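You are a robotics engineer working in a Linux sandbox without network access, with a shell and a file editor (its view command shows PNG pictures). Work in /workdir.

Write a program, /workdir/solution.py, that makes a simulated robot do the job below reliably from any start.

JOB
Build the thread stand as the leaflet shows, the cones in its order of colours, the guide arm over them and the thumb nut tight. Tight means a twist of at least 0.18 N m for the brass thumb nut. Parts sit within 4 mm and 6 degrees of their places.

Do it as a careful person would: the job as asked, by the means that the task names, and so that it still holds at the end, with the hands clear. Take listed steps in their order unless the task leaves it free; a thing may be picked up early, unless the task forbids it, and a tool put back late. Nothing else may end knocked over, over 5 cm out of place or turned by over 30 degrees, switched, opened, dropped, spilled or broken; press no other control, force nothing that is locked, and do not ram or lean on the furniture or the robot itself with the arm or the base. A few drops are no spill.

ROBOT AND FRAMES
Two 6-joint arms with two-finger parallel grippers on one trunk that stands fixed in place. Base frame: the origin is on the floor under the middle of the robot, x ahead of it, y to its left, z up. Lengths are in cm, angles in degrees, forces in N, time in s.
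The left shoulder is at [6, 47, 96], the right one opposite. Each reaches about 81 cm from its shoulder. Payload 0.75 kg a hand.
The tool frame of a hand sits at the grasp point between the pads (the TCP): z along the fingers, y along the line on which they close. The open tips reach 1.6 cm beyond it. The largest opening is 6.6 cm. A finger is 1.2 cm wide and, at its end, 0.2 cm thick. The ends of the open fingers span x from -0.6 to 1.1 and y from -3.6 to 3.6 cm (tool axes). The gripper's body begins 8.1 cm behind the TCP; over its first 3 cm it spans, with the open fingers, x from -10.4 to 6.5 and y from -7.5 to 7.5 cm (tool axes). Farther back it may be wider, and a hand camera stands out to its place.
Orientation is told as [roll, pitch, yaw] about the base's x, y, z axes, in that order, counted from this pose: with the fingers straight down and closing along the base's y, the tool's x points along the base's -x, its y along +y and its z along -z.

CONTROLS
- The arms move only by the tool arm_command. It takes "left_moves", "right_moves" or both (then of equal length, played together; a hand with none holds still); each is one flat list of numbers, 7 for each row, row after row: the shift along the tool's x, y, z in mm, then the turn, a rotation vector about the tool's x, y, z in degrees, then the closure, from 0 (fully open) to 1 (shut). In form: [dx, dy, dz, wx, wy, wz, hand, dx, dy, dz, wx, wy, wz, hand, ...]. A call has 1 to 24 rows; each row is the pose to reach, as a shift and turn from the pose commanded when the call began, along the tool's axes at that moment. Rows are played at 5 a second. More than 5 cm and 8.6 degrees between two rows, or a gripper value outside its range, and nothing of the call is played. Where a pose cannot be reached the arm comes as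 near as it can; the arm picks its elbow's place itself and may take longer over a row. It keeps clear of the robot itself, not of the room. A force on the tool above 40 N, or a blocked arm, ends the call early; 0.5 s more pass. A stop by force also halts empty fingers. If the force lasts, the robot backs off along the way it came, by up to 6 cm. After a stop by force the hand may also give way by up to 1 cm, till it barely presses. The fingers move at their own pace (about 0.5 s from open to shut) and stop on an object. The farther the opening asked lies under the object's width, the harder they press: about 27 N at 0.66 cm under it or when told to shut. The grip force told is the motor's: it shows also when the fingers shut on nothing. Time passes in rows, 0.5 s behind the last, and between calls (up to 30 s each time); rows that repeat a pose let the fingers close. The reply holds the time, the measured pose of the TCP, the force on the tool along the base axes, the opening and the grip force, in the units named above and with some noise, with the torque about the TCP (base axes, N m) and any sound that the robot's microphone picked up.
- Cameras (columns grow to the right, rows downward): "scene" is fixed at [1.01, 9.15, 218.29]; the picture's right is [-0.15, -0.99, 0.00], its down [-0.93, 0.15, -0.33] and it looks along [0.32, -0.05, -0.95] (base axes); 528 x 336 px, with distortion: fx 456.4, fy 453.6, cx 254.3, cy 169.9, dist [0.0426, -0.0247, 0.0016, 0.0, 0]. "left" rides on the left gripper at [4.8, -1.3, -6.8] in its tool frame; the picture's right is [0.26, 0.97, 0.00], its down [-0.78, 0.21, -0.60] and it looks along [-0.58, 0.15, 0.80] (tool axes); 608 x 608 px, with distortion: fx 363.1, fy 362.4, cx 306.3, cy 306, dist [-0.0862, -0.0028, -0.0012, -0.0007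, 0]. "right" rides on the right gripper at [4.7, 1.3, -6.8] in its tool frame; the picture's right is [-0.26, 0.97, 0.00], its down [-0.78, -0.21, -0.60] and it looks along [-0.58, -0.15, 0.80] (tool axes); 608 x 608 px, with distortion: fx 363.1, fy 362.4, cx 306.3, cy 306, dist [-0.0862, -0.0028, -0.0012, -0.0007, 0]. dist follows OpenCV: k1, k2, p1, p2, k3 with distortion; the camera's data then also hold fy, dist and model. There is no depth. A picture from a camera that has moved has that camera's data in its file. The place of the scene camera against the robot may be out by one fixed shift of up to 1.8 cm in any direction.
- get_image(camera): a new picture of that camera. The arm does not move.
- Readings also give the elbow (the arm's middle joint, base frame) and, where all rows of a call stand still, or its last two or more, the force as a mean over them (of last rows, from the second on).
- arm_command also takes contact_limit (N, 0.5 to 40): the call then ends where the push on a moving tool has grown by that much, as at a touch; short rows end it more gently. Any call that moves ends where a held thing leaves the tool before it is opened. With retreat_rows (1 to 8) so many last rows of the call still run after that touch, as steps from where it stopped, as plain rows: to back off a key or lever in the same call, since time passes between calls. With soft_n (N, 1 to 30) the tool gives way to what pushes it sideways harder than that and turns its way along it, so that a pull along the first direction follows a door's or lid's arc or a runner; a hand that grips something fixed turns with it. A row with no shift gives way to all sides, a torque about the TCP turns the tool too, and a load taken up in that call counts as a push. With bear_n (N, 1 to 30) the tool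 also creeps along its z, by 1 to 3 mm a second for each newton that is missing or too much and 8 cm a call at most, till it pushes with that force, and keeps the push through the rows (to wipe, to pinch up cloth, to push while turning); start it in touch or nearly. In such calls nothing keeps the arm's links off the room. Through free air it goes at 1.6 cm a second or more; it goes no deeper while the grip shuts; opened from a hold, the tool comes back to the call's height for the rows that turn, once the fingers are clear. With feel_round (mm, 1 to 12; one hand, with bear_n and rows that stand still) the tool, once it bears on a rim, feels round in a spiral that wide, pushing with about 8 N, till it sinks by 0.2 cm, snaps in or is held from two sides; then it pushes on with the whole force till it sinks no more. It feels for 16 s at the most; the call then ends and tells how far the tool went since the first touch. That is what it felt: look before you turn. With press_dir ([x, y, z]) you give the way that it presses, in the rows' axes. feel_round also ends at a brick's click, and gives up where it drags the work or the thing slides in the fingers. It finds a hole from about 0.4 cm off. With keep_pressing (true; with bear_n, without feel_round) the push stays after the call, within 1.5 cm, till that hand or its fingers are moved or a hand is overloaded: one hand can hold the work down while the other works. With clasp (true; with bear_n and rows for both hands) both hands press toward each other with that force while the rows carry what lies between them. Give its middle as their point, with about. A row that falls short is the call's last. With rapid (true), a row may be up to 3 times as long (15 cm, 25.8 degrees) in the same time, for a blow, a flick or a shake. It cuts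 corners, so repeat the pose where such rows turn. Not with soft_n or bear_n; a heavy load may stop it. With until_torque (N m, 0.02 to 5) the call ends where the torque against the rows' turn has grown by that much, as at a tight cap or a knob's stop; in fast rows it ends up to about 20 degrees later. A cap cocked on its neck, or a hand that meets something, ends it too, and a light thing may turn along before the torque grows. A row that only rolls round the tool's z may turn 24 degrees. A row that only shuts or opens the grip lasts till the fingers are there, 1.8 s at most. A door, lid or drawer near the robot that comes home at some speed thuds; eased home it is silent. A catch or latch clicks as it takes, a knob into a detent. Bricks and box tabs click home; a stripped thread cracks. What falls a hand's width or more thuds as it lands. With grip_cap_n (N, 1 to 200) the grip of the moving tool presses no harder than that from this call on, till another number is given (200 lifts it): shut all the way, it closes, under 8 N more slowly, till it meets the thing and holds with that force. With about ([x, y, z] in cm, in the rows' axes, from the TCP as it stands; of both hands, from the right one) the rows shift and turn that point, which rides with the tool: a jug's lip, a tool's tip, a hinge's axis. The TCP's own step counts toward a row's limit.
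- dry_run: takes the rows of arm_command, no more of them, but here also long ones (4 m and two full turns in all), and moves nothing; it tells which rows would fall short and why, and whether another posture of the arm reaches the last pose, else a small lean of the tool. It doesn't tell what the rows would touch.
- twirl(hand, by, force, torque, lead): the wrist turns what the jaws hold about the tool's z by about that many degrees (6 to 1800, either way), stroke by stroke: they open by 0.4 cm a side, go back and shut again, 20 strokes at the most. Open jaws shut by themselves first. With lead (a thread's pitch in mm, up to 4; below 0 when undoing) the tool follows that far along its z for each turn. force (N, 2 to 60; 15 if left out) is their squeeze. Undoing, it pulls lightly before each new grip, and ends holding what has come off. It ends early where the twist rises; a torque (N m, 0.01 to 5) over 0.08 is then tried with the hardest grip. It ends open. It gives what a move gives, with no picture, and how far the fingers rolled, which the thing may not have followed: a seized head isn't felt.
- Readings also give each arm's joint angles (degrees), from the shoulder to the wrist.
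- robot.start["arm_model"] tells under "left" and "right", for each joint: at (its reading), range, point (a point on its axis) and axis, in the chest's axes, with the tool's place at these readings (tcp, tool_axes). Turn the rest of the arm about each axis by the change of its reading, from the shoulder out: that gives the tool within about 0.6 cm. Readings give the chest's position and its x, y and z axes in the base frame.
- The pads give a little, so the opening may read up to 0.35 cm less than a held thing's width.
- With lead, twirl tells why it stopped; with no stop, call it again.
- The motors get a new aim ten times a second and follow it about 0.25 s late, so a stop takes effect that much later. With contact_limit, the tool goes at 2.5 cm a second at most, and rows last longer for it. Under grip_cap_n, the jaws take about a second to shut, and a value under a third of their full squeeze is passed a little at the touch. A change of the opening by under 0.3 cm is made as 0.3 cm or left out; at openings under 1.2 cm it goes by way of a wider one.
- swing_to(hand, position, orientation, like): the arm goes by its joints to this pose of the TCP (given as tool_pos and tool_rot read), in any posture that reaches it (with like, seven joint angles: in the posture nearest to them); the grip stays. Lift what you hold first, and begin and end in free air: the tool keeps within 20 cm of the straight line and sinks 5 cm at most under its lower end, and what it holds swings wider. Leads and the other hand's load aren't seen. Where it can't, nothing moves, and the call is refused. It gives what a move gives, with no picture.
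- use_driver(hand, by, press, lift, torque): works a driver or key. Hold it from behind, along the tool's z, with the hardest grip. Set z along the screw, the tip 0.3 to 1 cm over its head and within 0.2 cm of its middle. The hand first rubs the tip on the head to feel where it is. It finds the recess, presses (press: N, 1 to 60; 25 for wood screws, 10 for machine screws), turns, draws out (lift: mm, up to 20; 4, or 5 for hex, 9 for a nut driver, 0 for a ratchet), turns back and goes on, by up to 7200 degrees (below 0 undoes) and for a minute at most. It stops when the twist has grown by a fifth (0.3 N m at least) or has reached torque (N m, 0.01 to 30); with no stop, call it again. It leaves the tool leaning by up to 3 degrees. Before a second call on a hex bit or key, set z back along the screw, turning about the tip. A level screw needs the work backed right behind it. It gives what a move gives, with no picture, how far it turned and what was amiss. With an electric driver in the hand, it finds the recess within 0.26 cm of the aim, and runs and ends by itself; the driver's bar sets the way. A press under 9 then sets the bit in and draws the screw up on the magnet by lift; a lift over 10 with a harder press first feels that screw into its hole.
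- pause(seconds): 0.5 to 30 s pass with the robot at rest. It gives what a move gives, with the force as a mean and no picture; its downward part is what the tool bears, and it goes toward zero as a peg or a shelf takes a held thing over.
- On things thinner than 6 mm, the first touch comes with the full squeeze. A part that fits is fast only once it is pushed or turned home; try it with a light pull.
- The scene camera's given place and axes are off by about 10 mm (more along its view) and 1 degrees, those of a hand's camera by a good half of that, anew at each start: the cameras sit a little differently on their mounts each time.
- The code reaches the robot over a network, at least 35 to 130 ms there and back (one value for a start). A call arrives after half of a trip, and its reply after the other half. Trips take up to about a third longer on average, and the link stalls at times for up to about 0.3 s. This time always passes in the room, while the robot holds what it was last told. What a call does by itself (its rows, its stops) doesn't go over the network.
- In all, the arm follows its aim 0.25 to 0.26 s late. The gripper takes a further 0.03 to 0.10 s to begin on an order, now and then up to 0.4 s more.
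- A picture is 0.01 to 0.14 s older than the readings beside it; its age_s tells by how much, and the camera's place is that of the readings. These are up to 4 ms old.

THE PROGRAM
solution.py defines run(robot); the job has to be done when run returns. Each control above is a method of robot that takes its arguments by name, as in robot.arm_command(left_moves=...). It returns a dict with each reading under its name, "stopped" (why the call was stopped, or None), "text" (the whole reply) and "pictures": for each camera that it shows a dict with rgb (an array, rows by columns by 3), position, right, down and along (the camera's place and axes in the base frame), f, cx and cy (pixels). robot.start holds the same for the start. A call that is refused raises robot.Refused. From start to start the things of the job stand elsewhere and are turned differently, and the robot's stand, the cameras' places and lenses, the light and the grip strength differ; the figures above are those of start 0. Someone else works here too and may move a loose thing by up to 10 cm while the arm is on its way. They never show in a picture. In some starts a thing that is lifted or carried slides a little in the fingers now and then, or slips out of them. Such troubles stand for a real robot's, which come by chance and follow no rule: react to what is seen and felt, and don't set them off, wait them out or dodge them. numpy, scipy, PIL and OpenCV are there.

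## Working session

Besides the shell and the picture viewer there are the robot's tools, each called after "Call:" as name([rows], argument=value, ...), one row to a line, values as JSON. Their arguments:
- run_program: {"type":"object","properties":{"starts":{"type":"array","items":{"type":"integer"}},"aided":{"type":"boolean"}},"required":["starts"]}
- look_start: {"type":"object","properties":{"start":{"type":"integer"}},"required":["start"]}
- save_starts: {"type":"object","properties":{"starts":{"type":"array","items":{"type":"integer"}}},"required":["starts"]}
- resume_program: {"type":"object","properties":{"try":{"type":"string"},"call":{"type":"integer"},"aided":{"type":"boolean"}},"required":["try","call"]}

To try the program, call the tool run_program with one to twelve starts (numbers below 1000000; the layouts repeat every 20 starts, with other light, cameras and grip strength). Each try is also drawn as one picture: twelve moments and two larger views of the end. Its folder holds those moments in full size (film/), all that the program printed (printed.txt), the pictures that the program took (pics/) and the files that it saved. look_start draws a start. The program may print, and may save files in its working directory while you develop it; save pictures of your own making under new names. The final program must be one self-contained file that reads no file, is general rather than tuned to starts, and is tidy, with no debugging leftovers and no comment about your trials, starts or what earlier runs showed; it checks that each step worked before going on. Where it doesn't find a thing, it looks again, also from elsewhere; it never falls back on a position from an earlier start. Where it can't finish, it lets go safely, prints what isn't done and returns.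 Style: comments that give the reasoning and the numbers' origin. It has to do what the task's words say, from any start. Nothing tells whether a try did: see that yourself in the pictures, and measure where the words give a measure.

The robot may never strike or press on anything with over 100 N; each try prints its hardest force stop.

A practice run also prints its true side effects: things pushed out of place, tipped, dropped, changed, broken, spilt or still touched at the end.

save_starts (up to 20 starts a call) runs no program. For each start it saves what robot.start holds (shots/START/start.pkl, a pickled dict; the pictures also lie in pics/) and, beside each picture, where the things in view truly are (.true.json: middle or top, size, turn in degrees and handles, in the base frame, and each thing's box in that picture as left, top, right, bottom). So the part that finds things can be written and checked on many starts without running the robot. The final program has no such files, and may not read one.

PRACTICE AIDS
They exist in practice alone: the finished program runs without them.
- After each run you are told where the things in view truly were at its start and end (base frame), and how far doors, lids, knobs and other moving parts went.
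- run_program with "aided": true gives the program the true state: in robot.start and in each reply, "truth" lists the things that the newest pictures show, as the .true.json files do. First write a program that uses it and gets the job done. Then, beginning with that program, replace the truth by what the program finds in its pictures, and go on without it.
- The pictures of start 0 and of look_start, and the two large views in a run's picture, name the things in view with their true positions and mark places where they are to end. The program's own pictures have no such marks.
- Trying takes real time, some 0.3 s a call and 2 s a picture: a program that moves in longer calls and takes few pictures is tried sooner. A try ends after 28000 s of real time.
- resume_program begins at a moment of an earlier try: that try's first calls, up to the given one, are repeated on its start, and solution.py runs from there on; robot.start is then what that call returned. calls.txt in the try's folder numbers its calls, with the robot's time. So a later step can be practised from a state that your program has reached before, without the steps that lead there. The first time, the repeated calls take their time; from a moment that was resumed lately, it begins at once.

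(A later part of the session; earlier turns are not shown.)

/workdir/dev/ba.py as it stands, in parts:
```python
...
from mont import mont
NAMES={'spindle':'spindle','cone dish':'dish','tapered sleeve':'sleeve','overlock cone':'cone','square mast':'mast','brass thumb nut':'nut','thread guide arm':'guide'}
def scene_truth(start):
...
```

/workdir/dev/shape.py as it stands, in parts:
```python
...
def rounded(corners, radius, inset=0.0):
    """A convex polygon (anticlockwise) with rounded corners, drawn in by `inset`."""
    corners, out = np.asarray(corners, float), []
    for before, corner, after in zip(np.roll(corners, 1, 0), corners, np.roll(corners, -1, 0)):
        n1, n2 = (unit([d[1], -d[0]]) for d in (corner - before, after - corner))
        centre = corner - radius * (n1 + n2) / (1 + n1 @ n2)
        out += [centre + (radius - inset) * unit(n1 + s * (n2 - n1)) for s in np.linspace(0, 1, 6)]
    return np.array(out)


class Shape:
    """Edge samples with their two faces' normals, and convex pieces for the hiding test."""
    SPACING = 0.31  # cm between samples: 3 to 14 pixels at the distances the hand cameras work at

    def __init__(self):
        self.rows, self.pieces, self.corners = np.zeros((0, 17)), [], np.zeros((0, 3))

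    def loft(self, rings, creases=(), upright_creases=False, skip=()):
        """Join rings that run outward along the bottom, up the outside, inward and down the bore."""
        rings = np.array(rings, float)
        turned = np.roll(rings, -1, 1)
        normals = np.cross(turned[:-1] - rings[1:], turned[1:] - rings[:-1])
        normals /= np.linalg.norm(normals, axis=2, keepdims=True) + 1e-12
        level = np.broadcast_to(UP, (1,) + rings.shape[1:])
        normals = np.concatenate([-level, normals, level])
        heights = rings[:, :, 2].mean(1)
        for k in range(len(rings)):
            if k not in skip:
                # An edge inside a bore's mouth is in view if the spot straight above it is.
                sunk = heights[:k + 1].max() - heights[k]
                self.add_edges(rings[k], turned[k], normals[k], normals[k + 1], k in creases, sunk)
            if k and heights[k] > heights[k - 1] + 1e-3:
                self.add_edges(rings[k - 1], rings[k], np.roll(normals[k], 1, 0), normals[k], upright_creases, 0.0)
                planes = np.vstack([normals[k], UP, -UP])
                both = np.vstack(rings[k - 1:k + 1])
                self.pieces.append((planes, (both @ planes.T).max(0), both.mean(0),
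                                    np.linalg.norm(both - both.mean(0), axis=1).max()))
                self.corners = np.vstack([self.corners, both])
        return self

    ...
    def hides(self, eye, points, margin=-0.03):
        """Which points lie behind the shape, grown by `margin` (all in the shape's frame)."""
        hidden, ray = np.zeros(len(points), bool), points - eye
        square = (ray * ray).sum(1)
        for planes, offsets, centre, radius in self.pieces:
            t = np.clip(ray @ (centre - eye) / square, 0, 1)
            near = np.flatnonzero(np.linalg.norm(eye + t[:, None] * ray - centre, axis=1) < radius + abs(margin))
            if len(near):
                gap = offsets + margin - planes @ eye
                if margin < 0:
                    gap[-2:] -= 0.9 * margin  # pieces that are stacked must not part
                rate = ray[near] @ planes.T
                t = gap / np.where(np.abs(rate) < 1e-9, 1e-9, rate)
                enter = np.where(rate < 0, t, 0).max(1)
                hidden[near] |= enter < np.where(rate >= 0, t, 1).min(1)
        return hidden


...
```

View /workdir/v/a.png

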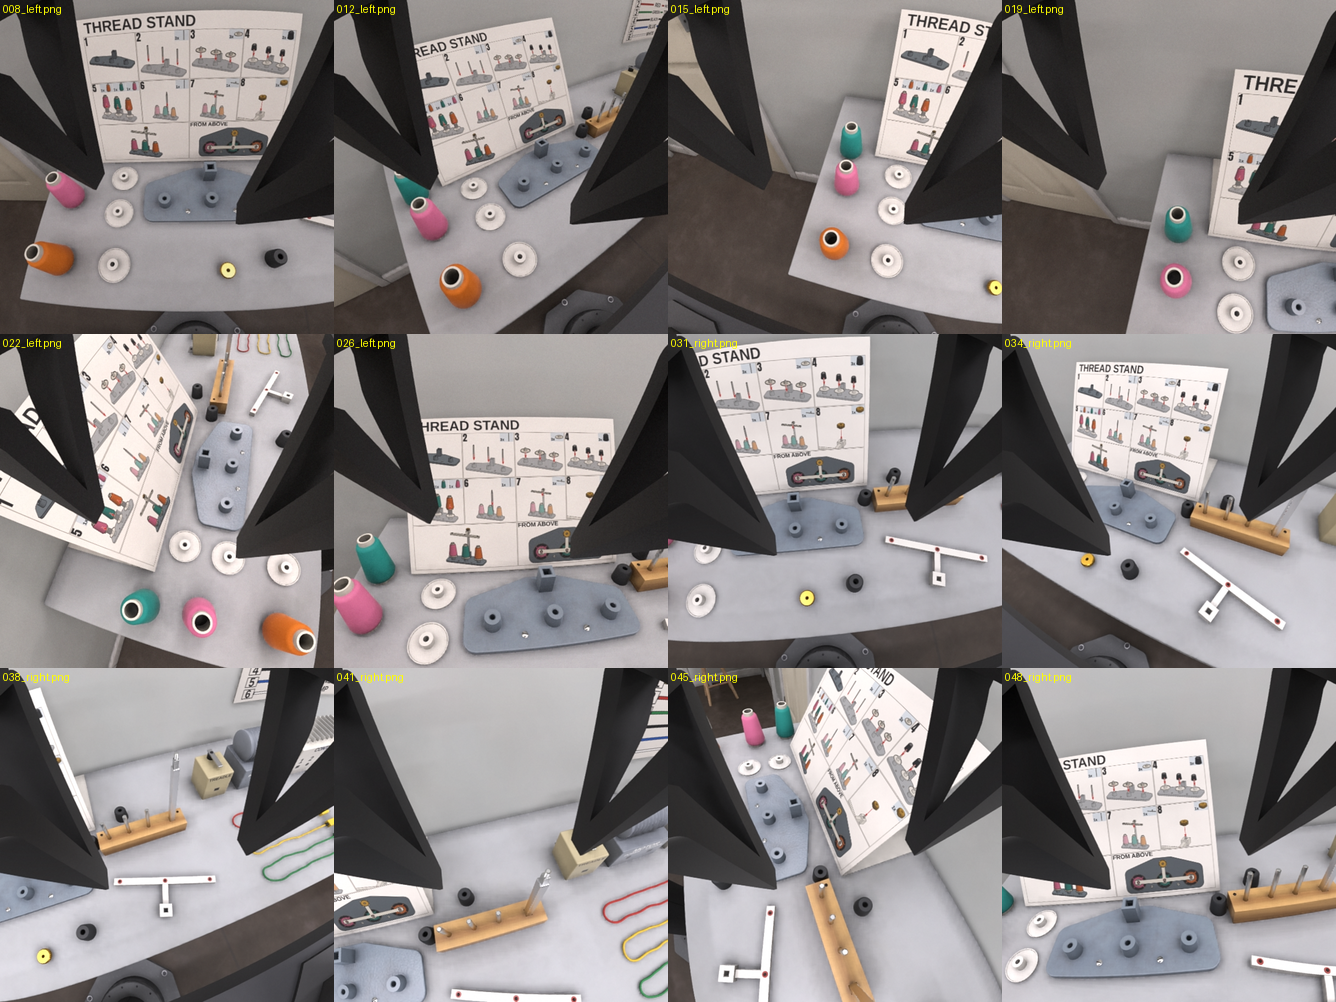

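```bash
mkdir -p /workdir/src && cd /workdir/src && cat > a_geometry.py <<'EOF'
import itertools
import math

import cv2
import numpy as np
from scipy.spatial.transform import Rotation

# ---------------------------------------------------------------------------------------------
# Geometry. Lengths are in cm. A pose is a 4 x 4 matrix; a twist is [shift, turn in radians].
# ---------------------------------------------------------------------------------------------

UP = np.array([0.0, 0.0, 1.0])
FINGERS_DOWN = np.diag([-1.0, 1.0, -1.0])
DEG = math.pi / 180


def unit(v):
    v = np.asarray(v, float)
    return v / np.linalg.norm(v, axis=-1, keepdims=True)


def rot(vector):
    return cv2.Rodrigues(np.asarray(vector, float))[0]


def rotvec(R):
    return Rotation.from_matrix(R).as_rotvec()


def rz(degrees):
    return rot(UP * degrees * DEG)


def pose(R=None, p=(0, 0, 0)):
    T = np.eye(4)
    if R is not None:
        T[:3, :3] = R
    T[:3, 3] = p
    return T


def inv(T):
    return pose(T[:3, :3].T, -T[:3, :3].T @ T[:3, 3])


def apply(T, points):
    return np.asarray(points, float) @ T[:3, :3].T + T[:3, 3]


def nudged(T, twist):
    return pose(rot(twist[3:]) @ T[:3, :3], T[:3, 3] + twist[:3])


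def twist_between(A, B):
    return np.r_[B[:3, 3] - A[:3, 3], rotvec(B[:3, :3] @ A[:3, :3].T)]


def raised(T, height):
    return pose(T[:3, :3], T[:3, 3] + UP * height)


def carried(twists, lever):
    """The same twists (one a column), told about a point `lever` farther on."""
    return np.vstack([twists[:3] + np.cross(twists[3:].T, lever).T, twists[3:]])


def both_ways(R):
    return np.kron(np.eye(2), R)


def angle(a, b):
    return math.degrees(math.acos(np.clip(unit(a) @ unit(b), -1, 1)))


def bearing(v):
    return math.degrees(math.atan2(v[1], v[0]))


def wrapped(degrees, period=360):
    return (degrees + period / 2) % period - period / 2


def spread(shift, turn):
    """Covariance of a twist from its standard deviations in cm and degrees."""
    return np.diag(np.r_[np.broadcast_to(shift, 3), np.broadcast_to(turn, 3) * DEG] ** 2)


def grip_axes(heading, tilt):
    """Tool axes with level jaws, the fingers `tilt` degrees from straight down toward `heading`.

    The hand camera is then under the fingers, where it sees a held part's foot and the seat below."""
    return rz(heading) @ rot([0, -tilt * DEG, 0]) @ FINGERS_DOWN


def to_rpy(R):
    return Rotation.from_matrix(R @ FINGERS_DOWN).as_euler("xyz", degrees=True)


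def from_rpy(rpy):
    return Rotation.from_euler("xyz", rpy, degrees=True).as_matrix() @ FINGERS_DOWN


class Kinematics:
    """An arm as robot.start describes it: yaw, shoulder, elbow and a wrist of three crossing axes."""
    JOINTS = [0, 1, 3, 4, 5, 6]  # the third of the seven readings has no range

    def __init__(self, start, side):
        model = start["arm_model"][side]
        chest = pose(np.array(start["chest axes"], float).T, start["chest position"])
        self.points = apply(chest, np.array(model["point"])[self.JOINTS])
        self.axes = unit(np.array(model["axis"])[self.JOINTS] @ chest[:3, :3].T)
        self.range = np.array(model["range"], float)[self.JOINTS]
        u, _, vt = np.linalg.svd(np.array(model["tool_axes"]).T)
        self.tool = chest @ pose(u @ vt, model["tcp"])
        self.tool, self.points, self.axes = self.chain(-np.array(model["at"], float)[self.JOINTS])
        self.shoulder = self.points[1]
        upper, fore = self.points[2] - self.points[1], self.points[4] - self.points[2]
        self.upper, self.fore = np.linalg.norm(upper), np.linalg.norm(fore)
        self.upper_lean = math.atan2(upper[0], upper[2])
        self.hand = np.linalg.norm(self.tool[:3, 3] - self.points[4])
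        self.signs = np.sign(self.axes[[0, 3, 5], 2])

    def chain(self, q):
        """The tool's pose, and a point on each joint's axis with that axis."""
        R, p, points, axes = np.eye(3), np.zeros(3), np.empty((6, 3)), np.empty((6, 3))
        for j in range(6):
            points[j], axes[j] = R @ self.points[j] + p, R @ self.axes[j]
            R = R @ rot(self.axes[j] * q[j] * DEG)
            p = points[j] - R @ self.points[j]
        return pose(R, p) @ self.tool, points, axes

    def forward(self, q):
        return self.chain(q)[0]

    def jacobian(self, q):
        """The tool's twist for one degree of each joint."""
        T, points, axes = self.chain(q)
        return np.vstack([np.cross(axes, T[:3, 3] - points).T, axes.T]) * DEG

    def inverse(self, T):
        """Joint angles with the elbow up and the forearm rolled by 90 degrees at most, or None."""
        w = T[:3, 3] - self.hand * T[:3, 2] - self.shoulder
        d = np.linalg.norm(w)
        if not 5 < d < self.upper + self.fore - 0.02:
            return None
        yaw, lean = math.atan2(w[1], w[0]), math.atan2(math.hypot(w[0], w[1]), w[2])
        shoulder = lean - math.acos((self.upper ** 2 + d * d - self.fore ** 2) / (2 * self.upper * d)) - self.upper_lean
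        fore = lean + math.acos((self.fore ** 2 + d * d - self.upper ** 2) / (2 * self.fore * d))
        M = (rot(UP * yaw) @ rot([0, fore, 0])).T @ T[:3, :3] @ self.tool[:3, :3].T
        s = math.copysign(1, M[0, 2])
        wrist = math.atan2(s * M[1, 2], s * M[0, 2]), s * math.acos(np.clip(M[2, 2], -1, 1)), math.atan2(s * M[2, 1], -s * M[2, 0])
        return np.degrees([yaw * self.signs[0], shoulder, fore - shoulder,
                           wrist[0] * self.signs[1], wrist[1], wrist[2] * self.signs[2]])

    @staticmethod
    def nearest(q, like):
        """Of the wrist's two postures for the same pose, the one nearer to `like`."""
        flipped = np.r_[q[:3], wrapped(q[3] + 180), -q[4], wrapped(q[5] + 180)]
        return min((q, flipped), key=lambda c: np.abs(c - like).sum())

    def refined(self, q, T):
        """Joint readings are rounded to 0.1 degrees (1 mm at full reach); the tool's pose is finer."""
        weights = np.r_[[1 / 0.01] * 3, [1 / (0.03 * DEG)] * 3]
        rows = np.vstack([self.jacobian(q) * weights[:, None], np.eye(6) / 0.05])
        misses = np.r_[twist_between(self.forward(q), T) * weights, np.zeros(6)]
        return q + np.linalg.lstsq(rows, misses, rcond=None)[0]

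    def levers(self, q):
        """Gravity's lever (m) about each joint, summed over the elbow, the wrist and the hand."""
        T, points, axes = self.chain(q)
        masses = np.array([points[2], points[4], points[4] + 8 * T[:3, 2]])
        arms = np.cross(masses[None] - points[:, None], -UP) @ axes[:, :, None]
        return (arms[..., 0] * (np.arange(6)[:, None] < [2, 3, 6])).sum(1) / 100


class Lens:
    def __init__(self, picture):
        self.f = np.array([picture["f"], picture.get("fy", picture["f"])], float)
        self.c = np.array([picture["cx"], picture["cy"]], float)
        self.dist = np.array(picture.get("dist", np.zeros(5)), float)

    def project(self, points):
        z = np.maximum(points[..., 2], 1e-3)
        x, y = np.clip(points[..., 0] / z, -9, 9), np.clip(points[..., 1] / z, -9, 9)
        k1, k2, p1, p2, k3 = self.dist
        r2 = np.minimum(x * x + y * y, 2.5)  # farther out the polynomial would fold points back into view
        gain = 1 + r2 * (k1 + r2 * (k2 + r2 * k3))
        u = x * gain + 2 * p1 * x * y + p2 * (r2 + 2 * x * x)
        v = y * gain + p1 * (r2 + 2 * y * y) + 2 * p2 * x * y
        return np.stack([u, v], -1) * self.f + self.c


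def camera_pose(picture):
    u, _, vt = np.linalg.svd(np.array([picture["right"], picture["down"], picture["along"]], float).T)
    return pose(u @ vt, picture["position"])


EOF
cat > b_shapes.py <<'EOF'
# ---------------------------------------------------------------------------------------------
# Shapes: the edges a thing shows from a viewpoint, and the volume by which it hides others
# ---------------------------------------------------------------------------------------------

CIRCLE = np.c_[np.cos(np.arange(32) * math.pi / 16), np.sin(np.arange(32) * math.pi / 16)]


def oblong(x0, x1, y0, y1):
    return np.array([[x1, y0], [x1, y1], [x0, y1], [x0, y0]], float)


SQUARE = oblong(-1, 1, -1, 1)


def ring(outline, z):
    return np.c_[outline, np.full(len(outline), float(z))]


def rounded(corners, radius, inset=0.0):
    """A convex polygon (anticlockwise) with rounded corners, drawn in by `inset`."""
    corners, out = np.asarray(corners, float), []
    for before, corner, after in zip(np.roll(corners, 1, 0), corners, np.roll(corners, -1, 0)):
        n1, n2 = (unit([d[1], -d[0]]) for d in (corner - before, after - corner))
        centre = corner - radius * (n1 + n2) / (1 + n1 @ n2)
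        out += [centre + (radius - inset) * unit(n1 + s * (n2 - n1)) for s in np.linspace(0, 1, 6)]
    return np.array(out)


class Shape:
    """Edge samples with their two faces' normals, and convex pieces for the hiding test."""

    def __init__(self, spacing=0.31):  # cm between samples: 3 to 14 pixels in the hand cameras
        self.spacing, self.pieces = spacing, []
        self.points, self.steps, self.left, self.right = (np.zeros((0, 3)) for _ in range(4))
        self.crease, self.sunk = np.zeros(0, bool), np.zeros(0)

    def loft(self, rings, creases=(), upright_creases=False, skip=()):
        """Join rings that run outward along the bottom, up the outside, inward and down the bore."""
        rings = np.array(rings, float)
        turned = np.roll(rings, -1, 1)
        normals = np.cross(turned[:-1] - rings[1:], turned[1:] - rings[:-1])
        normals /= np.linalg.norm(normals, axis=2, keepdims=True) + 1e-12
        level = np.broadcast_to(UP, (1,) + rings.shape[1:])
        normals = np.concatenate([-level, normals, level])
        heights = rings[:, :, 2].mean(1)
        for k in range(len(rings)):
            if k not in skip:
                # An edge inside a bore's mouth is in view if the spot straight above it is.
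                sunk = heights[:k + 1].max() - heights[k]
                self.add_edges(rings[k], turned[k], normals[k], normals[k + 1], k in creases, sunk)
            if k and heights[k] > heights[k - 1] + 1e-3:
                self.add_edges(rings[k - 1], rings[k], np.roll(normals[k], 1, 0), normals[k], upright_creases, 0.0)
                planes, corners = np.vstack([normals[k], UP, -UP]), np.vstack(rings[k - 1:k + 1])
                self.pieces.append((planes, (corners @ planes.T).max(0), corners))
        self.centre = (self.points.min(0) + self.points.max(0)) / 2
        self.radius = np.linalg.norm(self.points - self.centre, axis=1).max()
        return self

    def lathe(self, profile, at=(0, 0), outline=CIRCLE, **marks):
        return self.loft([ring(outline * r + at, z) for r, z in profile], **marks)

    def block(self, x0, x1, y0, y1, z0, z1, **marks):
        return self.loft([ring(oblong(x0, x1, y0, y1), z) for z in (z0, z1)], **marks)

    def add_edges(self, a, b, left, right, crease, sunk):
        count = np.ceil(np.linalg.norm(b - a, axis=1) / self.spacing).astype(int)
        i = np.repeat(np.arange(len(a)), count)
        steps = (b - a)[i] / count[i, None]
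        number = np.arange(len(i)) - np.repeat(np.cumsum(count) - count, count) + 0.5
        self.points = np.vstack([self.points, a[i] + number[:, None] * steps])
        self.steps = np.vstack([self.steps, steps])
        self.left, self.right = np.vstack([self.left, left[i]]), np.vstack([self.right, right[i]])
        self.crease, self.sunk = np.r_[self.crease, np.full(len(i), crease)], np.r_[self.sunk, np.full(len(i), sunk)]

    def showing(self, eye):
        """The samples that face an eye given in the shape's frame, and which of them are outline."""
        ray = eye - self.points
        left, right = (ray * self.left).sum(1) > 0, (ray * self.right).sum(1) > 0
        index = np.flatnonzero((left != right) | (self.crease & left))
        return index, (left != right)[index]

    def hides(self, eye, points, margin):
        """Which points lie behind the shape, grown by `margin` (all in the shape's frame)."""
        hidden, rays = np.zeros(len(points), bool), points - eye
        nearest = np.clip(rays @ (self.centre - eye) / (rays * rays).sum(1), 0, 1)[:, None] * rays + eye
        near = np.flatnonzero(np.linalg.norm(nearest - self.centre, axis=1) < self.radius + 0.2 + abs(margin))
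        for planes, offsets, _ in self.pieces if len(near) else ():
            gap = offsets + margin - planes @ eye
            if margin < 0:
                gap[-2:] -= 0.9 * margin  # pieces that are stacked must not part
            rate = rays[near] @ planes.T
            t = gap / np.where(np.abs(rate) < 1e-9, 1e-9, rate)
            hidden[near] |= np.where(rate < 0, t, 0).max(1) < np.where(rate >= 0, t, 1).min(1)
        return hidden


def cylinder(radius, z0, z1, x=0.0, y=0.0):
    return pose(None, [x, y, (z0 + z1) / 2]), [0, 0, (z1 - z0) / 2, radius]


def cuboid(x0, x1, y0, y1, z0, z1, frame=np.eye(4)):
    return frame @ pose(None, [(x0 + x1) / 2, (y0 + y1) / 2, (z0 + z1) / 2]), [(x1 - x0) / 2, (y1 - y0) / 2, (z1 - z0) / 2, 0]


class Kind:
    """A sort of thing: its edges, its colour class, and the solids that the hands keep clear of.

    `symmetry` is the turn about its upright axis after which it looks the same (0: any turn)."""

    def __init__(self, name, paint, symmetry, shape, solids):
        self.name, self.paint, self.symmetry, self.shape, self.solids = name, paint, symmetry, shape, solids
        self.height = shape.points[:, 2].max()


# The kit's sizes, measured by fitting these outlines to close pictures of the parts. Each origin is in
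# the middle of the underside, except where told.
PITCH, SOCKET_X, BOSS_TOP, SOCKET_TOP = 9.5, 6.0, 3.2, 5.2
HOLE_FLOOR = 0.6  # height of the floors of all holes in the base and in the rack
RACK_TOP, RACK_SPINDLES, RACK_MAST = 3.6, (0.0, -4.5, -9.0), -14.5
SPINDLE_TOP, MAST_SHOULDER, TENON_TOP, STUD_TOP, HUB_TOP = 9.5, 19.0, 20.75, 21.95, 1.8
LEAFLET_FACE = pose(rot([0, 36 * DEG, 0]))  # x into the sheet, z up along it
LEAFLET_WIDTH, LEAFLET_LENGTH = 42.0, 32.7


def base_kind():
    """Origin under the middle boss, x toward the socket."""
    corners = [(-3.88, 13.92), (-3.88, -13.92), (4.47, -13.92), (8.27, -2.86), (8.27, 2.86), (4.47, 13.92)]
    shape = Shape(0.4).loft([ring(rounded(corners, 1.9, inset), z) for inset, z in ((0, 0), (0, 0.8), (0.06, 0.94), (0.2, 1))])
    solids = [cuboid(-3.9, 5.5, -13.9, 13.9, 0, 1), cuboid(5.5, 8.3, -9, 9, 0, 1), cuboid(4.8, 7.2, -1.2, 1.2, 1, SOCKET_TOP)]
    for y in (-PITCH, 0, PITCH):
        shape.lathe([(1.4, 1), (1.2, BOSS_TOP), (0.54, BOSS_TOP), (0.43, 3.1), (0.43, 2.2)], (0, y), creases=(0, 1, 3), skip=(4,))
        solids.append(cylinder(1.35, 1, BOSS_TOP, 0, y))
    shape.lathe([(1.2, 1), (1.2, SOCKET_TOP), (0.7, SOCKET_TOP), (0.63, 5.1), (0.63, 4.2)], (SOCKET_X, 0), SQUARE,
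                creases=(0, 1, 3), upright_creases=True, skip=(4,))
    return Kind("base", "slate", 360, shape, solids)


def guide_kind():
    """Origin under the hub's hole, x pointing away from the cross bar."""
    stem, bar = (-5.3, -1.2, -0.6, 0.6, 0, 1.2), (-6.7, -5.3, -10.7, 10.7, 0, 1.2)
    shape = Shape().lathe([(1.2, 0), (1.2, HUB_TOP), (0.48, HUB_TOP), (0.43, 1.7), (0.43, 0.8)], outline=SQUARE,
                          creases=(1, 3), upright_creases=True, skip=(4,))
    shape.block(*stem, creases=(1,)).block(*bar, creases=(1,), upright_creases=True)
    for y in (-PITCH, 0, PITCH):
        shape.lathe([(0.49, 1.2), (0.49, 1.25)], (-SOCKET_X, y), CIRCLE[::2], creases=(1,), skip=(0,))
    return Kind("guide arm", "white", 360, shape, [cuboid(-1.2, 1.2, -1.2, 1.2, 0, HUB_TOP), cuboid(*stem), cuboid(*bar)])


def leaflet_kind():
    """Origin at the middle of the lower edge; the sheet leans back along x."""
    edge = oblong(0, 0.1, -LEAFLET_WIDTH / 2, LEAFLET_WIDTH / 2)
    shape = Shape(0.8).loft([ring(edge, 0), ring(edge, 0) + LEAFLET_FACE[:3, 2] * LEAFLET_LENGTH])
    return Kind("leaflet", "white", 360, shape, [cuboid(-0.2, 0.6, -21.2, 21.2, 0, LEAFLET_LENGTH, LEAFLET_FACE),
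                                                 cuboid(0, 19.3, -21, 21, 0, 0.5)])


BASE, GUIDE, LEAFLET = base_kind(), guide_kind(), leaflet_kind()
RACK = Kind("rack", "vivid", 360,  # origin under the first spindle's hole
            Shape(0.4).block(-2.2, 2.2, -17.5, 2.5, 0, RACK_TOP, creases=(0, 1), upright_creases=True),
            [cuboid(-2.2, 2.2, -17.5, 2.5, 0, RACK_TOP)])
SPINDLE = Kind("spindle", None, 0, Shape(0.2).lathe([(0.3, 0), (0.4, 0.1), (0.4, 9.4), (0.3, SPINDLE_TOP)]),
               [cylinder(0.4, 0, SPINDLE_TOP)])
MAST = Kind("mast", None, 90,
            Shape(0.25).lathe([(0.6, 0), (0.6, MAST_SHOULDER), (0.39, MAST_SHOULDER), (0.39, TENON_TOP)], outline=SQUARE,
                              creases=(1, 3), upright_creases=True).lathe([(0.29, TENON_TOP), (0.29, STUD_TOP)], skip=(0,)),
            [cuboid(-0.6, 0.6, -0.6, 0.6, 0, MAST_SHOULDER), cylinder(0.45, MAST_SHOULDER, STUD_TOP)])
DISH = Kind("dish", "white", 0,
            Shape().lathe([(3, 0), (3, 0.46), (2.85, 0.46), (2.85, 0.25), (1, 0.25), (1, 1.6), (0.42, 1.6), (0.42, 0.6)],
                          creases=(1, 5, 6), skip=(2, 3, 4, 7)),
            [cylinder(3, 0, 0.35), cylinder(1, 0, 1.6)])
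SLEEVE = Kind("sleeve", "black", 0,
              Shape(0.25).lathe([(1.54, 0), (1.64, 0.15), (1.37, 2.96), (1.22, 3.18), (0.44, 3.18), (0.44, 2.2)], creases=(4,), skip=(5,)),
              [cylinder(1.6, 0, 3.2)])
CONE = Kind("cone", "vivid", 0,
            Shape().lathe([(2.05, 0), (2.05, 0.67), (2.58, 0.91), (2.8, 1.46), (2.04, 8.45), (1.75, 8.97), (1.34, 9.07), (1.29, 10),
                           (0.99, 10), (0.99, 9)], creases=(1, 6, 7, 8), skip=(9,)),
            [cylinder(2.8, 0, 4), cylinder(2.5, 4, 6.5), cylinder(2.25, 6.5, 9), cylinder(1.3, 9, 10)])
NUT = Kind("thumb nut", "vivid", 0,
           Shape().lathe([(0.7, 0), (0.7, 0.45), (1.22, 0.45), (1.37, 0.58), (1.37, 1.18), (1.22, 1.42), (0.31, 1.42), (0.31, 0.4)],
                         creases=(6,), skip=(7,)),
           [cylinder(1.4, 0, 1.42)])


def finger_shape(side):
    """A finger in the tool's frame, y counted from its pad: a wedge that bulges behind its middle."""
    rings = [[(2.0, 0.3, -8.1), (2.0, 3.0, -8.1), (-2.0, 3.0, -8.1), (-2.0, 0.3, -8.1)],
             [(2.85, 0.4, -5.8), (2.7, 3.2, -5.8), (-2.85, 3.2, -5.8), (-2.85, 0.6, -5.8)],
             [(2.1, 0.3, -4), (1.97, 2.61, -4), (-2.17, 2.61, -4), (-2.17, 0.55, -4)],
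             [(0.83, 0, 1.66), (0.83, 0.17, 1.66), (-0.16, 0.17, 1.63), (-0.16, 0, 1.63)]]
    rings = (np.array(rings) * [1, side, 1])[:, ::side]
    return Shape().loft(rings[2:], skip=(0,)), Shape().loft(rings)


FINGER_TIPS, FINGERS = zip(finger_shape(1), finger_shape(-1))
# The rest of the hand as blocks in the tool's frame: rail, hand camera, the block opposite it, and wrist.
HAND_BLOCKS = [(-3, 3.2, -7.5, 7.5, -12.5, -8.1), (3, 6.6, -3.2, 3.2, -10.5, -6.4), (-10.6, -3, -2.6, 2.6, -16, -9), (-4, 4, -4, 4, -24, -12.5)]
HAND = Shape(2.0)
for hand_block in HAND_BLOCKS:
    HAND.block(*hand_block)


EOF
cat > c_vision.py <<'EOF'
# ---------------------------------------------------------------------------------------------
# Pictures: colour classes, edges, and the fit of a shape to them
# ---------------------------------------------------------------------------------------------

def above(value, limit, softness):
    return np.clip(0.5 + (value - limit) / (2 * softness), 0, 1)


def pick(image, px):
    return cv2.remap(image, px.astype(np.float32), None, cv2.INTER_LINEAR, borderMode=cv2.BORDER_CONSTANT)


class View:
    """One picture, and the maps that are drawn from it."""
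    # Brightness, and red-green and yellow-blue weighted up: shadows change the first, things all three.
    CHANNELS = np.array([[0.33, 0.34, 0.33], [0.7, -0.7, 0.0], [0.45, 0.45, -0.9]], np.float32)

    def __init__(self, picture):
        self.rgb, self.lens = np.asarray(picture["rgb"], np.float32), Lens(picture)
        self.size = np.array(self.rgb.shape[1::-1])
        self.colour = cv2.GaussianBlur(self.rgb @ self.CHANNELS.T, (0, 0), 0.7)
        self.grain = 0.74 * float(np.median(np.abs(self.colour[2:, :, 0] - self.colour[:-2, :, 0])))
        self.free = np.ones(self.rgb.shape[:2], np.float32)  # 0 where the fingers are
        self.bench_colour, self.maps = np.full(3, 160, np.float32), {}

    def inside(self, px, border=4):
        return ((px > border) & (px < self.size - 1 - border)).all(-1)

    def balanced(self):
        """Log colour against the bench's grey, which takes out exposure and colour cast."""
        if "balanced" not in self.maps:
            self.maps["balanced"] = np.log((cv2.GaussianBlur(self.rgb, (0, 0), 1.0) + 6) / (self.bench_colour + 6))
        return self.maps["balanced"]

    def paint(self, name):
        """How surely each pixel is of a colour class; the limits lie halfway between bench and part."""
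        if name not in self.maps:
            tone = self.balanced()
            light, chroma = tone.max(2), tone.max(2) - tone.min(2)
            self.maps[name] = {
                "black": lambda: above(-light, 0.65, 0.15) * above(-chroma, -0.4, 0.1),
                "white": lambda: above(light, 0.12, 0.06) * above(-chroma, -0.25, 0.08),
                "slate": lambda: above(tone[..., 2] - tone[..., 0], 0.11, 0.04) * above(-chroma, -0.55, 0.1) * above(light, -1.0, 0.15),
                "vivid": lambda: above(chroma, 0.42, 0.12) * above(light, -1.1, 0.15),
            }[name]()
        return self.maps[name]

    def field(self, paint, level):
        """For the coarse search, at 1 / 2 ** level of the size: the colour class's slope (1 across a clean
        border) and the direction of edges as a doubled angle (of length 1 on a clean edge)."""
        if (paint, level) not in self.maps:
            def shrunk(image, scale):
                return cv2.resize(image, None, fx=1 / scale, fy=1 / scale, interpolation=cv2.INTER_AREA)

            def slopes(image):
                return cv2.Sobel(image, -1, 1, 0) / 8, cv2.Sobel(image, -1, 0, 1) / 8

            fine = 2 ** max(level - 1, 0)
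            gx, gy = slopes(shrunk(self.colour, fine))
            xx, xy, yy = (gx * gx).sum(2), (gx * gy).sum(2), (gy * gy).sum(2)
            floor = 2 * self.grain / fine + 0.025 * shrunk(self.colour[..., 0], fine) + 0.5
            lines = shrunk(np.dstack([xx - yy, 2 * xy]) / (xx + yy + floor ** 2)[..., None], 2 ** level / fine)
            borders = np.dstack(slopes(shrunk(self.paint(paint), 2 ** level))) if paint else np.zeros_like(lines)
            free = cv2.erode(shrunk(self.free, 2 ** level), np.ones((3, 3)))[..., None]
            self.maps[paint, level] = cv2.GaussianBlur(np.dstack([3.5 * borders, 1.3 * lines]) * free, (0, 0), 1.1)
        return self.maps[paint, level]

    def steps_across(self, px, normal, reach):
        """Sub-pixel offsets of the colour steps along each normal, and their strengths (0 to 1)."""
        line = px[:, None] + normal[:, None] * np.arange(-reach - 2, reach + 3)[None, :, None]
        along = np.c_[-normal[:, 1], normal[:, 0]][:, None]
        strips = [cv2.remap(self.colour, (line + along * u).astype(np.float32), None, cv2.INTER_LINEAR,
                            borderMode=cv2.BORDER_REPLICATE) for u in (-1.5, 0, 1.5)]
        mean = sum(strips) / 3
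        slope = np.linalg.norm(mean[:, 2:] - mean[:, :-2], axis=2) / 2
        # A step counts for less if it is lost in the grain or crosses the predicted edge.
        crossing = np.linalg.norm(strips[2] - strips[0], axis=2)[:, 1:-1] / 3
        floor = 1.5 * self.grain + 0.012 * mean[:, 1:-1, 0] + 0.3
        strength = slope ** 2 / (slope ** 2 + (2 * crossing) ** 2 + (2 * floor) ** 2)
        left, mid, right = slope[:, :-2], slope[:, 1:-1], slope[:, 2:]
        peak = (mid > left) & (mid >= right)
        shift = np.where(peak, 0.5 * (left - right) / np.minimum(left - 2 * mid + right, -1e-6), 0)
        # Of two steps close together the steeper one is more likely the thing's own edge.
        rank = np.sqrt(mid / (cv2.dilate(mid, np.ones((1, 9), np.uint8)) + 1e-6))
        return np.arange(-reach, reach + 1) + shift, np.where(peak, strength[:, 1:-1] * rank, 0)


def hidden_by(screens, eye, points):
    """Which points the screens, each (shape, pose, margin), hide from the eye."""
    hidden = np.zeros(len(points), bool)
    for shape, place, margin in screens if len(points) else ():
        back = inv(place)
        hidden |= shape.hides(apply(back, eye), apply(back, points), margin)
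    return hidden


class Edges:
    """The edge samples of one placed shape that a camera can see."""

    def __init__(self, view, camera, shape, place, screens):
        self.view, self.camera = view, camera
        to_camera, eye = inv(camera) @ place, apply(inv(place), camera[:3, 3])
        index, outline = shape.showing(eye)
        keep = ~shape.hides(eye, shape.points[index] + shape.sunk[index, None] * UP, -0.03)
        index, outline = index[keep], outline[keep]
        local = apply(to_camera, shape.points[index])
        keep = (local[:, 2] > 1) & view.inside(view.lens.project(local))
        keep[keep] = ~hidden_by(screens, camera[:3, 3], apply(place, shape.points[index[keep]] + shape.sunk[index[keep], None] * UP))
        self.share = keep.sum() / max(len(keep), 1)
        self.index, outline = index[keep], outline[keep]
        self.points = shape.points[self.index]
        self.px = view.lens.project(local[keep])
        step = view.lens.project(apply(to_camera, self.points + shape.steps[self.index])) - self.px
        length = np.linalg.norm(step, axis=1) + 1e-9
        self.normal = np.c_[step[:, 1], -step[:, 0]] / length[:, None]
        self.weight = np.minimum(length / 8, 1.0)  # samples nearer than 8 pixels share their errors
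        # Normals point outward: away from the face that is turned to the eye.
        left, right = shape.left[self.index], shape.right[self.index]
        rays = unit(eye - self.points + 1e-9)
        outward = left * np.abs((right * rays).sum(1))[:, None] + right * np.abs((left * rays).sum(1))[:, None]
        out = view.lens.project(apply(to_camera, self.points + 0.02 * unit(outward + 1e-9))) - self.px
        self.normal *= np.where((out * self.normal).sum(1) < 0, -1, 1)[:, None]
        # The rim is the part of the outline with no more of the shape itself behind it.
        beyond = eye + 3 * (self.points + 0.12 * unit(outward + 1e-9) - eye)
        self.rim = outline & ~shape.hides(eye, beyond, 0.0)

    def motion(self, place):
        """Each sample's pixel, and how a twist of the shape moves it (samples x 2 x 6)."""
        world = apply(place, self.points)
        local = apply(inv(self.camera), world)
        px = self.view.lens.project(local)
        slope = np.stack([self.view.lens.project(local + 0.01 * axis) - px for axis in self.camera[:3, :3]], 2) / 0.01
        return px, np.concatenate([slope, np.cross((world - place[:3, 3])[:, None], slope)], 2)

    def search(self, paint, place, root, rng):
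        """The twist, within the doubt `root` @ normal noise, that lays the samples best on the picture.

        A swarm of guesses is scored on ever sharper maps; the best of each round breed the next."""
        chosen = rng.choice(len(self.px), min(len(self.px), 160), False, self.weight / self.weight.sum())
        px, slope = (a[chosen] for a in self.motion(place))
        slope = (slope @ root).reshape(-1, 6)
        stiffness = slope.T @ slope / len(px)  # squared pixels for each unit of doubt
        nx, ny = self.normal[chosen].T
        pattern = np.c_[-nx * self.rim[chosen], -ny * self.rim[chosen], nx * nx - ny * ny, 2 * nx * ny].astype(np.float32)
        top = int(np.clip(round(math.log2(math.sqrt(np.trace(stiffness)) / 4 + 1e-9)), 0, 3))
        swarm = 1.3 * rng.standard_normal((2500, 6))
        for level, width in [(top, 2.0)] + [(k, 1.2) for k in range(top, -1, -1)] + [(0, 0.6)]:
            spots = (px + (swarm @ slope.T).reshape(len(swarm), -1, 2) + 0.5) / 2 ** level - 0.5
            score = pick(self.view.field(paint, level), spots).reshape(len(swarm), -1) @ pattern.ravel() / len(px)
            best = swarm[np.argsort(0.008 * (swarm ** 2).sum(1) - score)[:30]]
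            step = np.linalg.cholesky(np.linalg.inv(4 * np.eye(6) + stiffness / (width * 2 ** level) ** 2))
            swarm = np.vstack([best, np.repeat(best, 30, 0) + rng.standard_normal((900, 6)) @ step.T])
        return root @ swarm[0]

    def match(self, place, steps, width):
        """Information and pull on the shape's twist from the colour steps within `width` pixels."""
        px, slope = self.motion(place)
        miss = steps[0] - ((px - self.px) * self.normal).sum(1)[:, None]
        share = steps[1] * np.exp(-0.5 * (miss / width) ** 2)
        total = share.sum(1)
        self.support = total / (total + 0.25)
        # Blur may fatten or shift the whole outline by some 0.4 pixels, however many samples there are.
        rows = np.c_[(slope * self.normal[..., None]).sum(1), self.normal, self.rim]
        weighted = rows.T * self.weight * self.support / max(0.8 * width, 1.0) ** 2
        H, pull = weighted @ rows, weighted @ ((share * miss).sum(1) / (total + 1e-9))
        gain = H[:6, 6:] @ np.linalg.inv(H[6:, 6:] + np.eye(3) / 0.4 ** 2)
        return H[:6, :6] - gain @ H[6:, :6], pull[:6] - gain @ pull[6:]


class Fit:
    """Where a picture shows a shape that is expected at `place`, with the covariance `doubt`."""
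    LEAST = 5  # independent samples, 40 pixels of edge; with fewer the shape counts as out of view

    def __init__(self, view, camera, shape, paint, place, doubt, screens, rng):
        self.in_view, self.support, self.contrast, self.share = False, 0.0, 0.0, 0.0
        values, vectors = np.linalg.eigh(doubt)
        root = vectors * np.sqrt(np.maximum(values, 0))
        expected, edges = place, Edges(view, camera, shape, place, screens)
        if edges.weight.sum() < self.LEAST:
            return
        self.in_view, self.share = True, edges.share
        self.blur = math.sqrt(((edges.motion(place)[1] @ root) ** 2).sum() / len(edges.px))
        for scale in [1.0] * (self.blur > 2) + [5 / self.blur] * (self.blur > 15):
            place = nudged(place, edges.search(paint, place, root * scale, rng))
            edges = Edges(view, camera, shape, place, screens)
            if edges.weight.sum() < self.LEAST:
                return
        steps = view.steps_across(edges.px, edges.normal, 8)
        for width in (2.5, 2.5, 1.8, 1.8, 1.2, 1.2, 1.2):
            H, pull = edges.match(place, steps, width)
            so_far = twist_between(expected, place)
            doubts = np.linalg.solve(np.eye(6) + root.T @ H @ root, root.T @ (pull + H @ so_far))
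            place = nudged(expected, root @ doubts)
        self.information, self.pull = edges.match(place, steps, 1.2)
        self.place, self.edges, self.surprise, self.share = place, edges, np.linalg.norm(doubts), edges.share
        self.support = np.average(edges.support, weights=edges.weight)
        if paint and edges.rim.any():
            px, normal = edges.motion(place)[0][edges.rim], edges.normal[edges.rim]
            inner, outer = (pick(view.paint(paint), (px + s * normal)[None])[0] for s in (-3, 3))
            self.contrast = np.average(inner - outer, weights=edges.weight[edges.rim])


EOF
```

```text
(no output)
```

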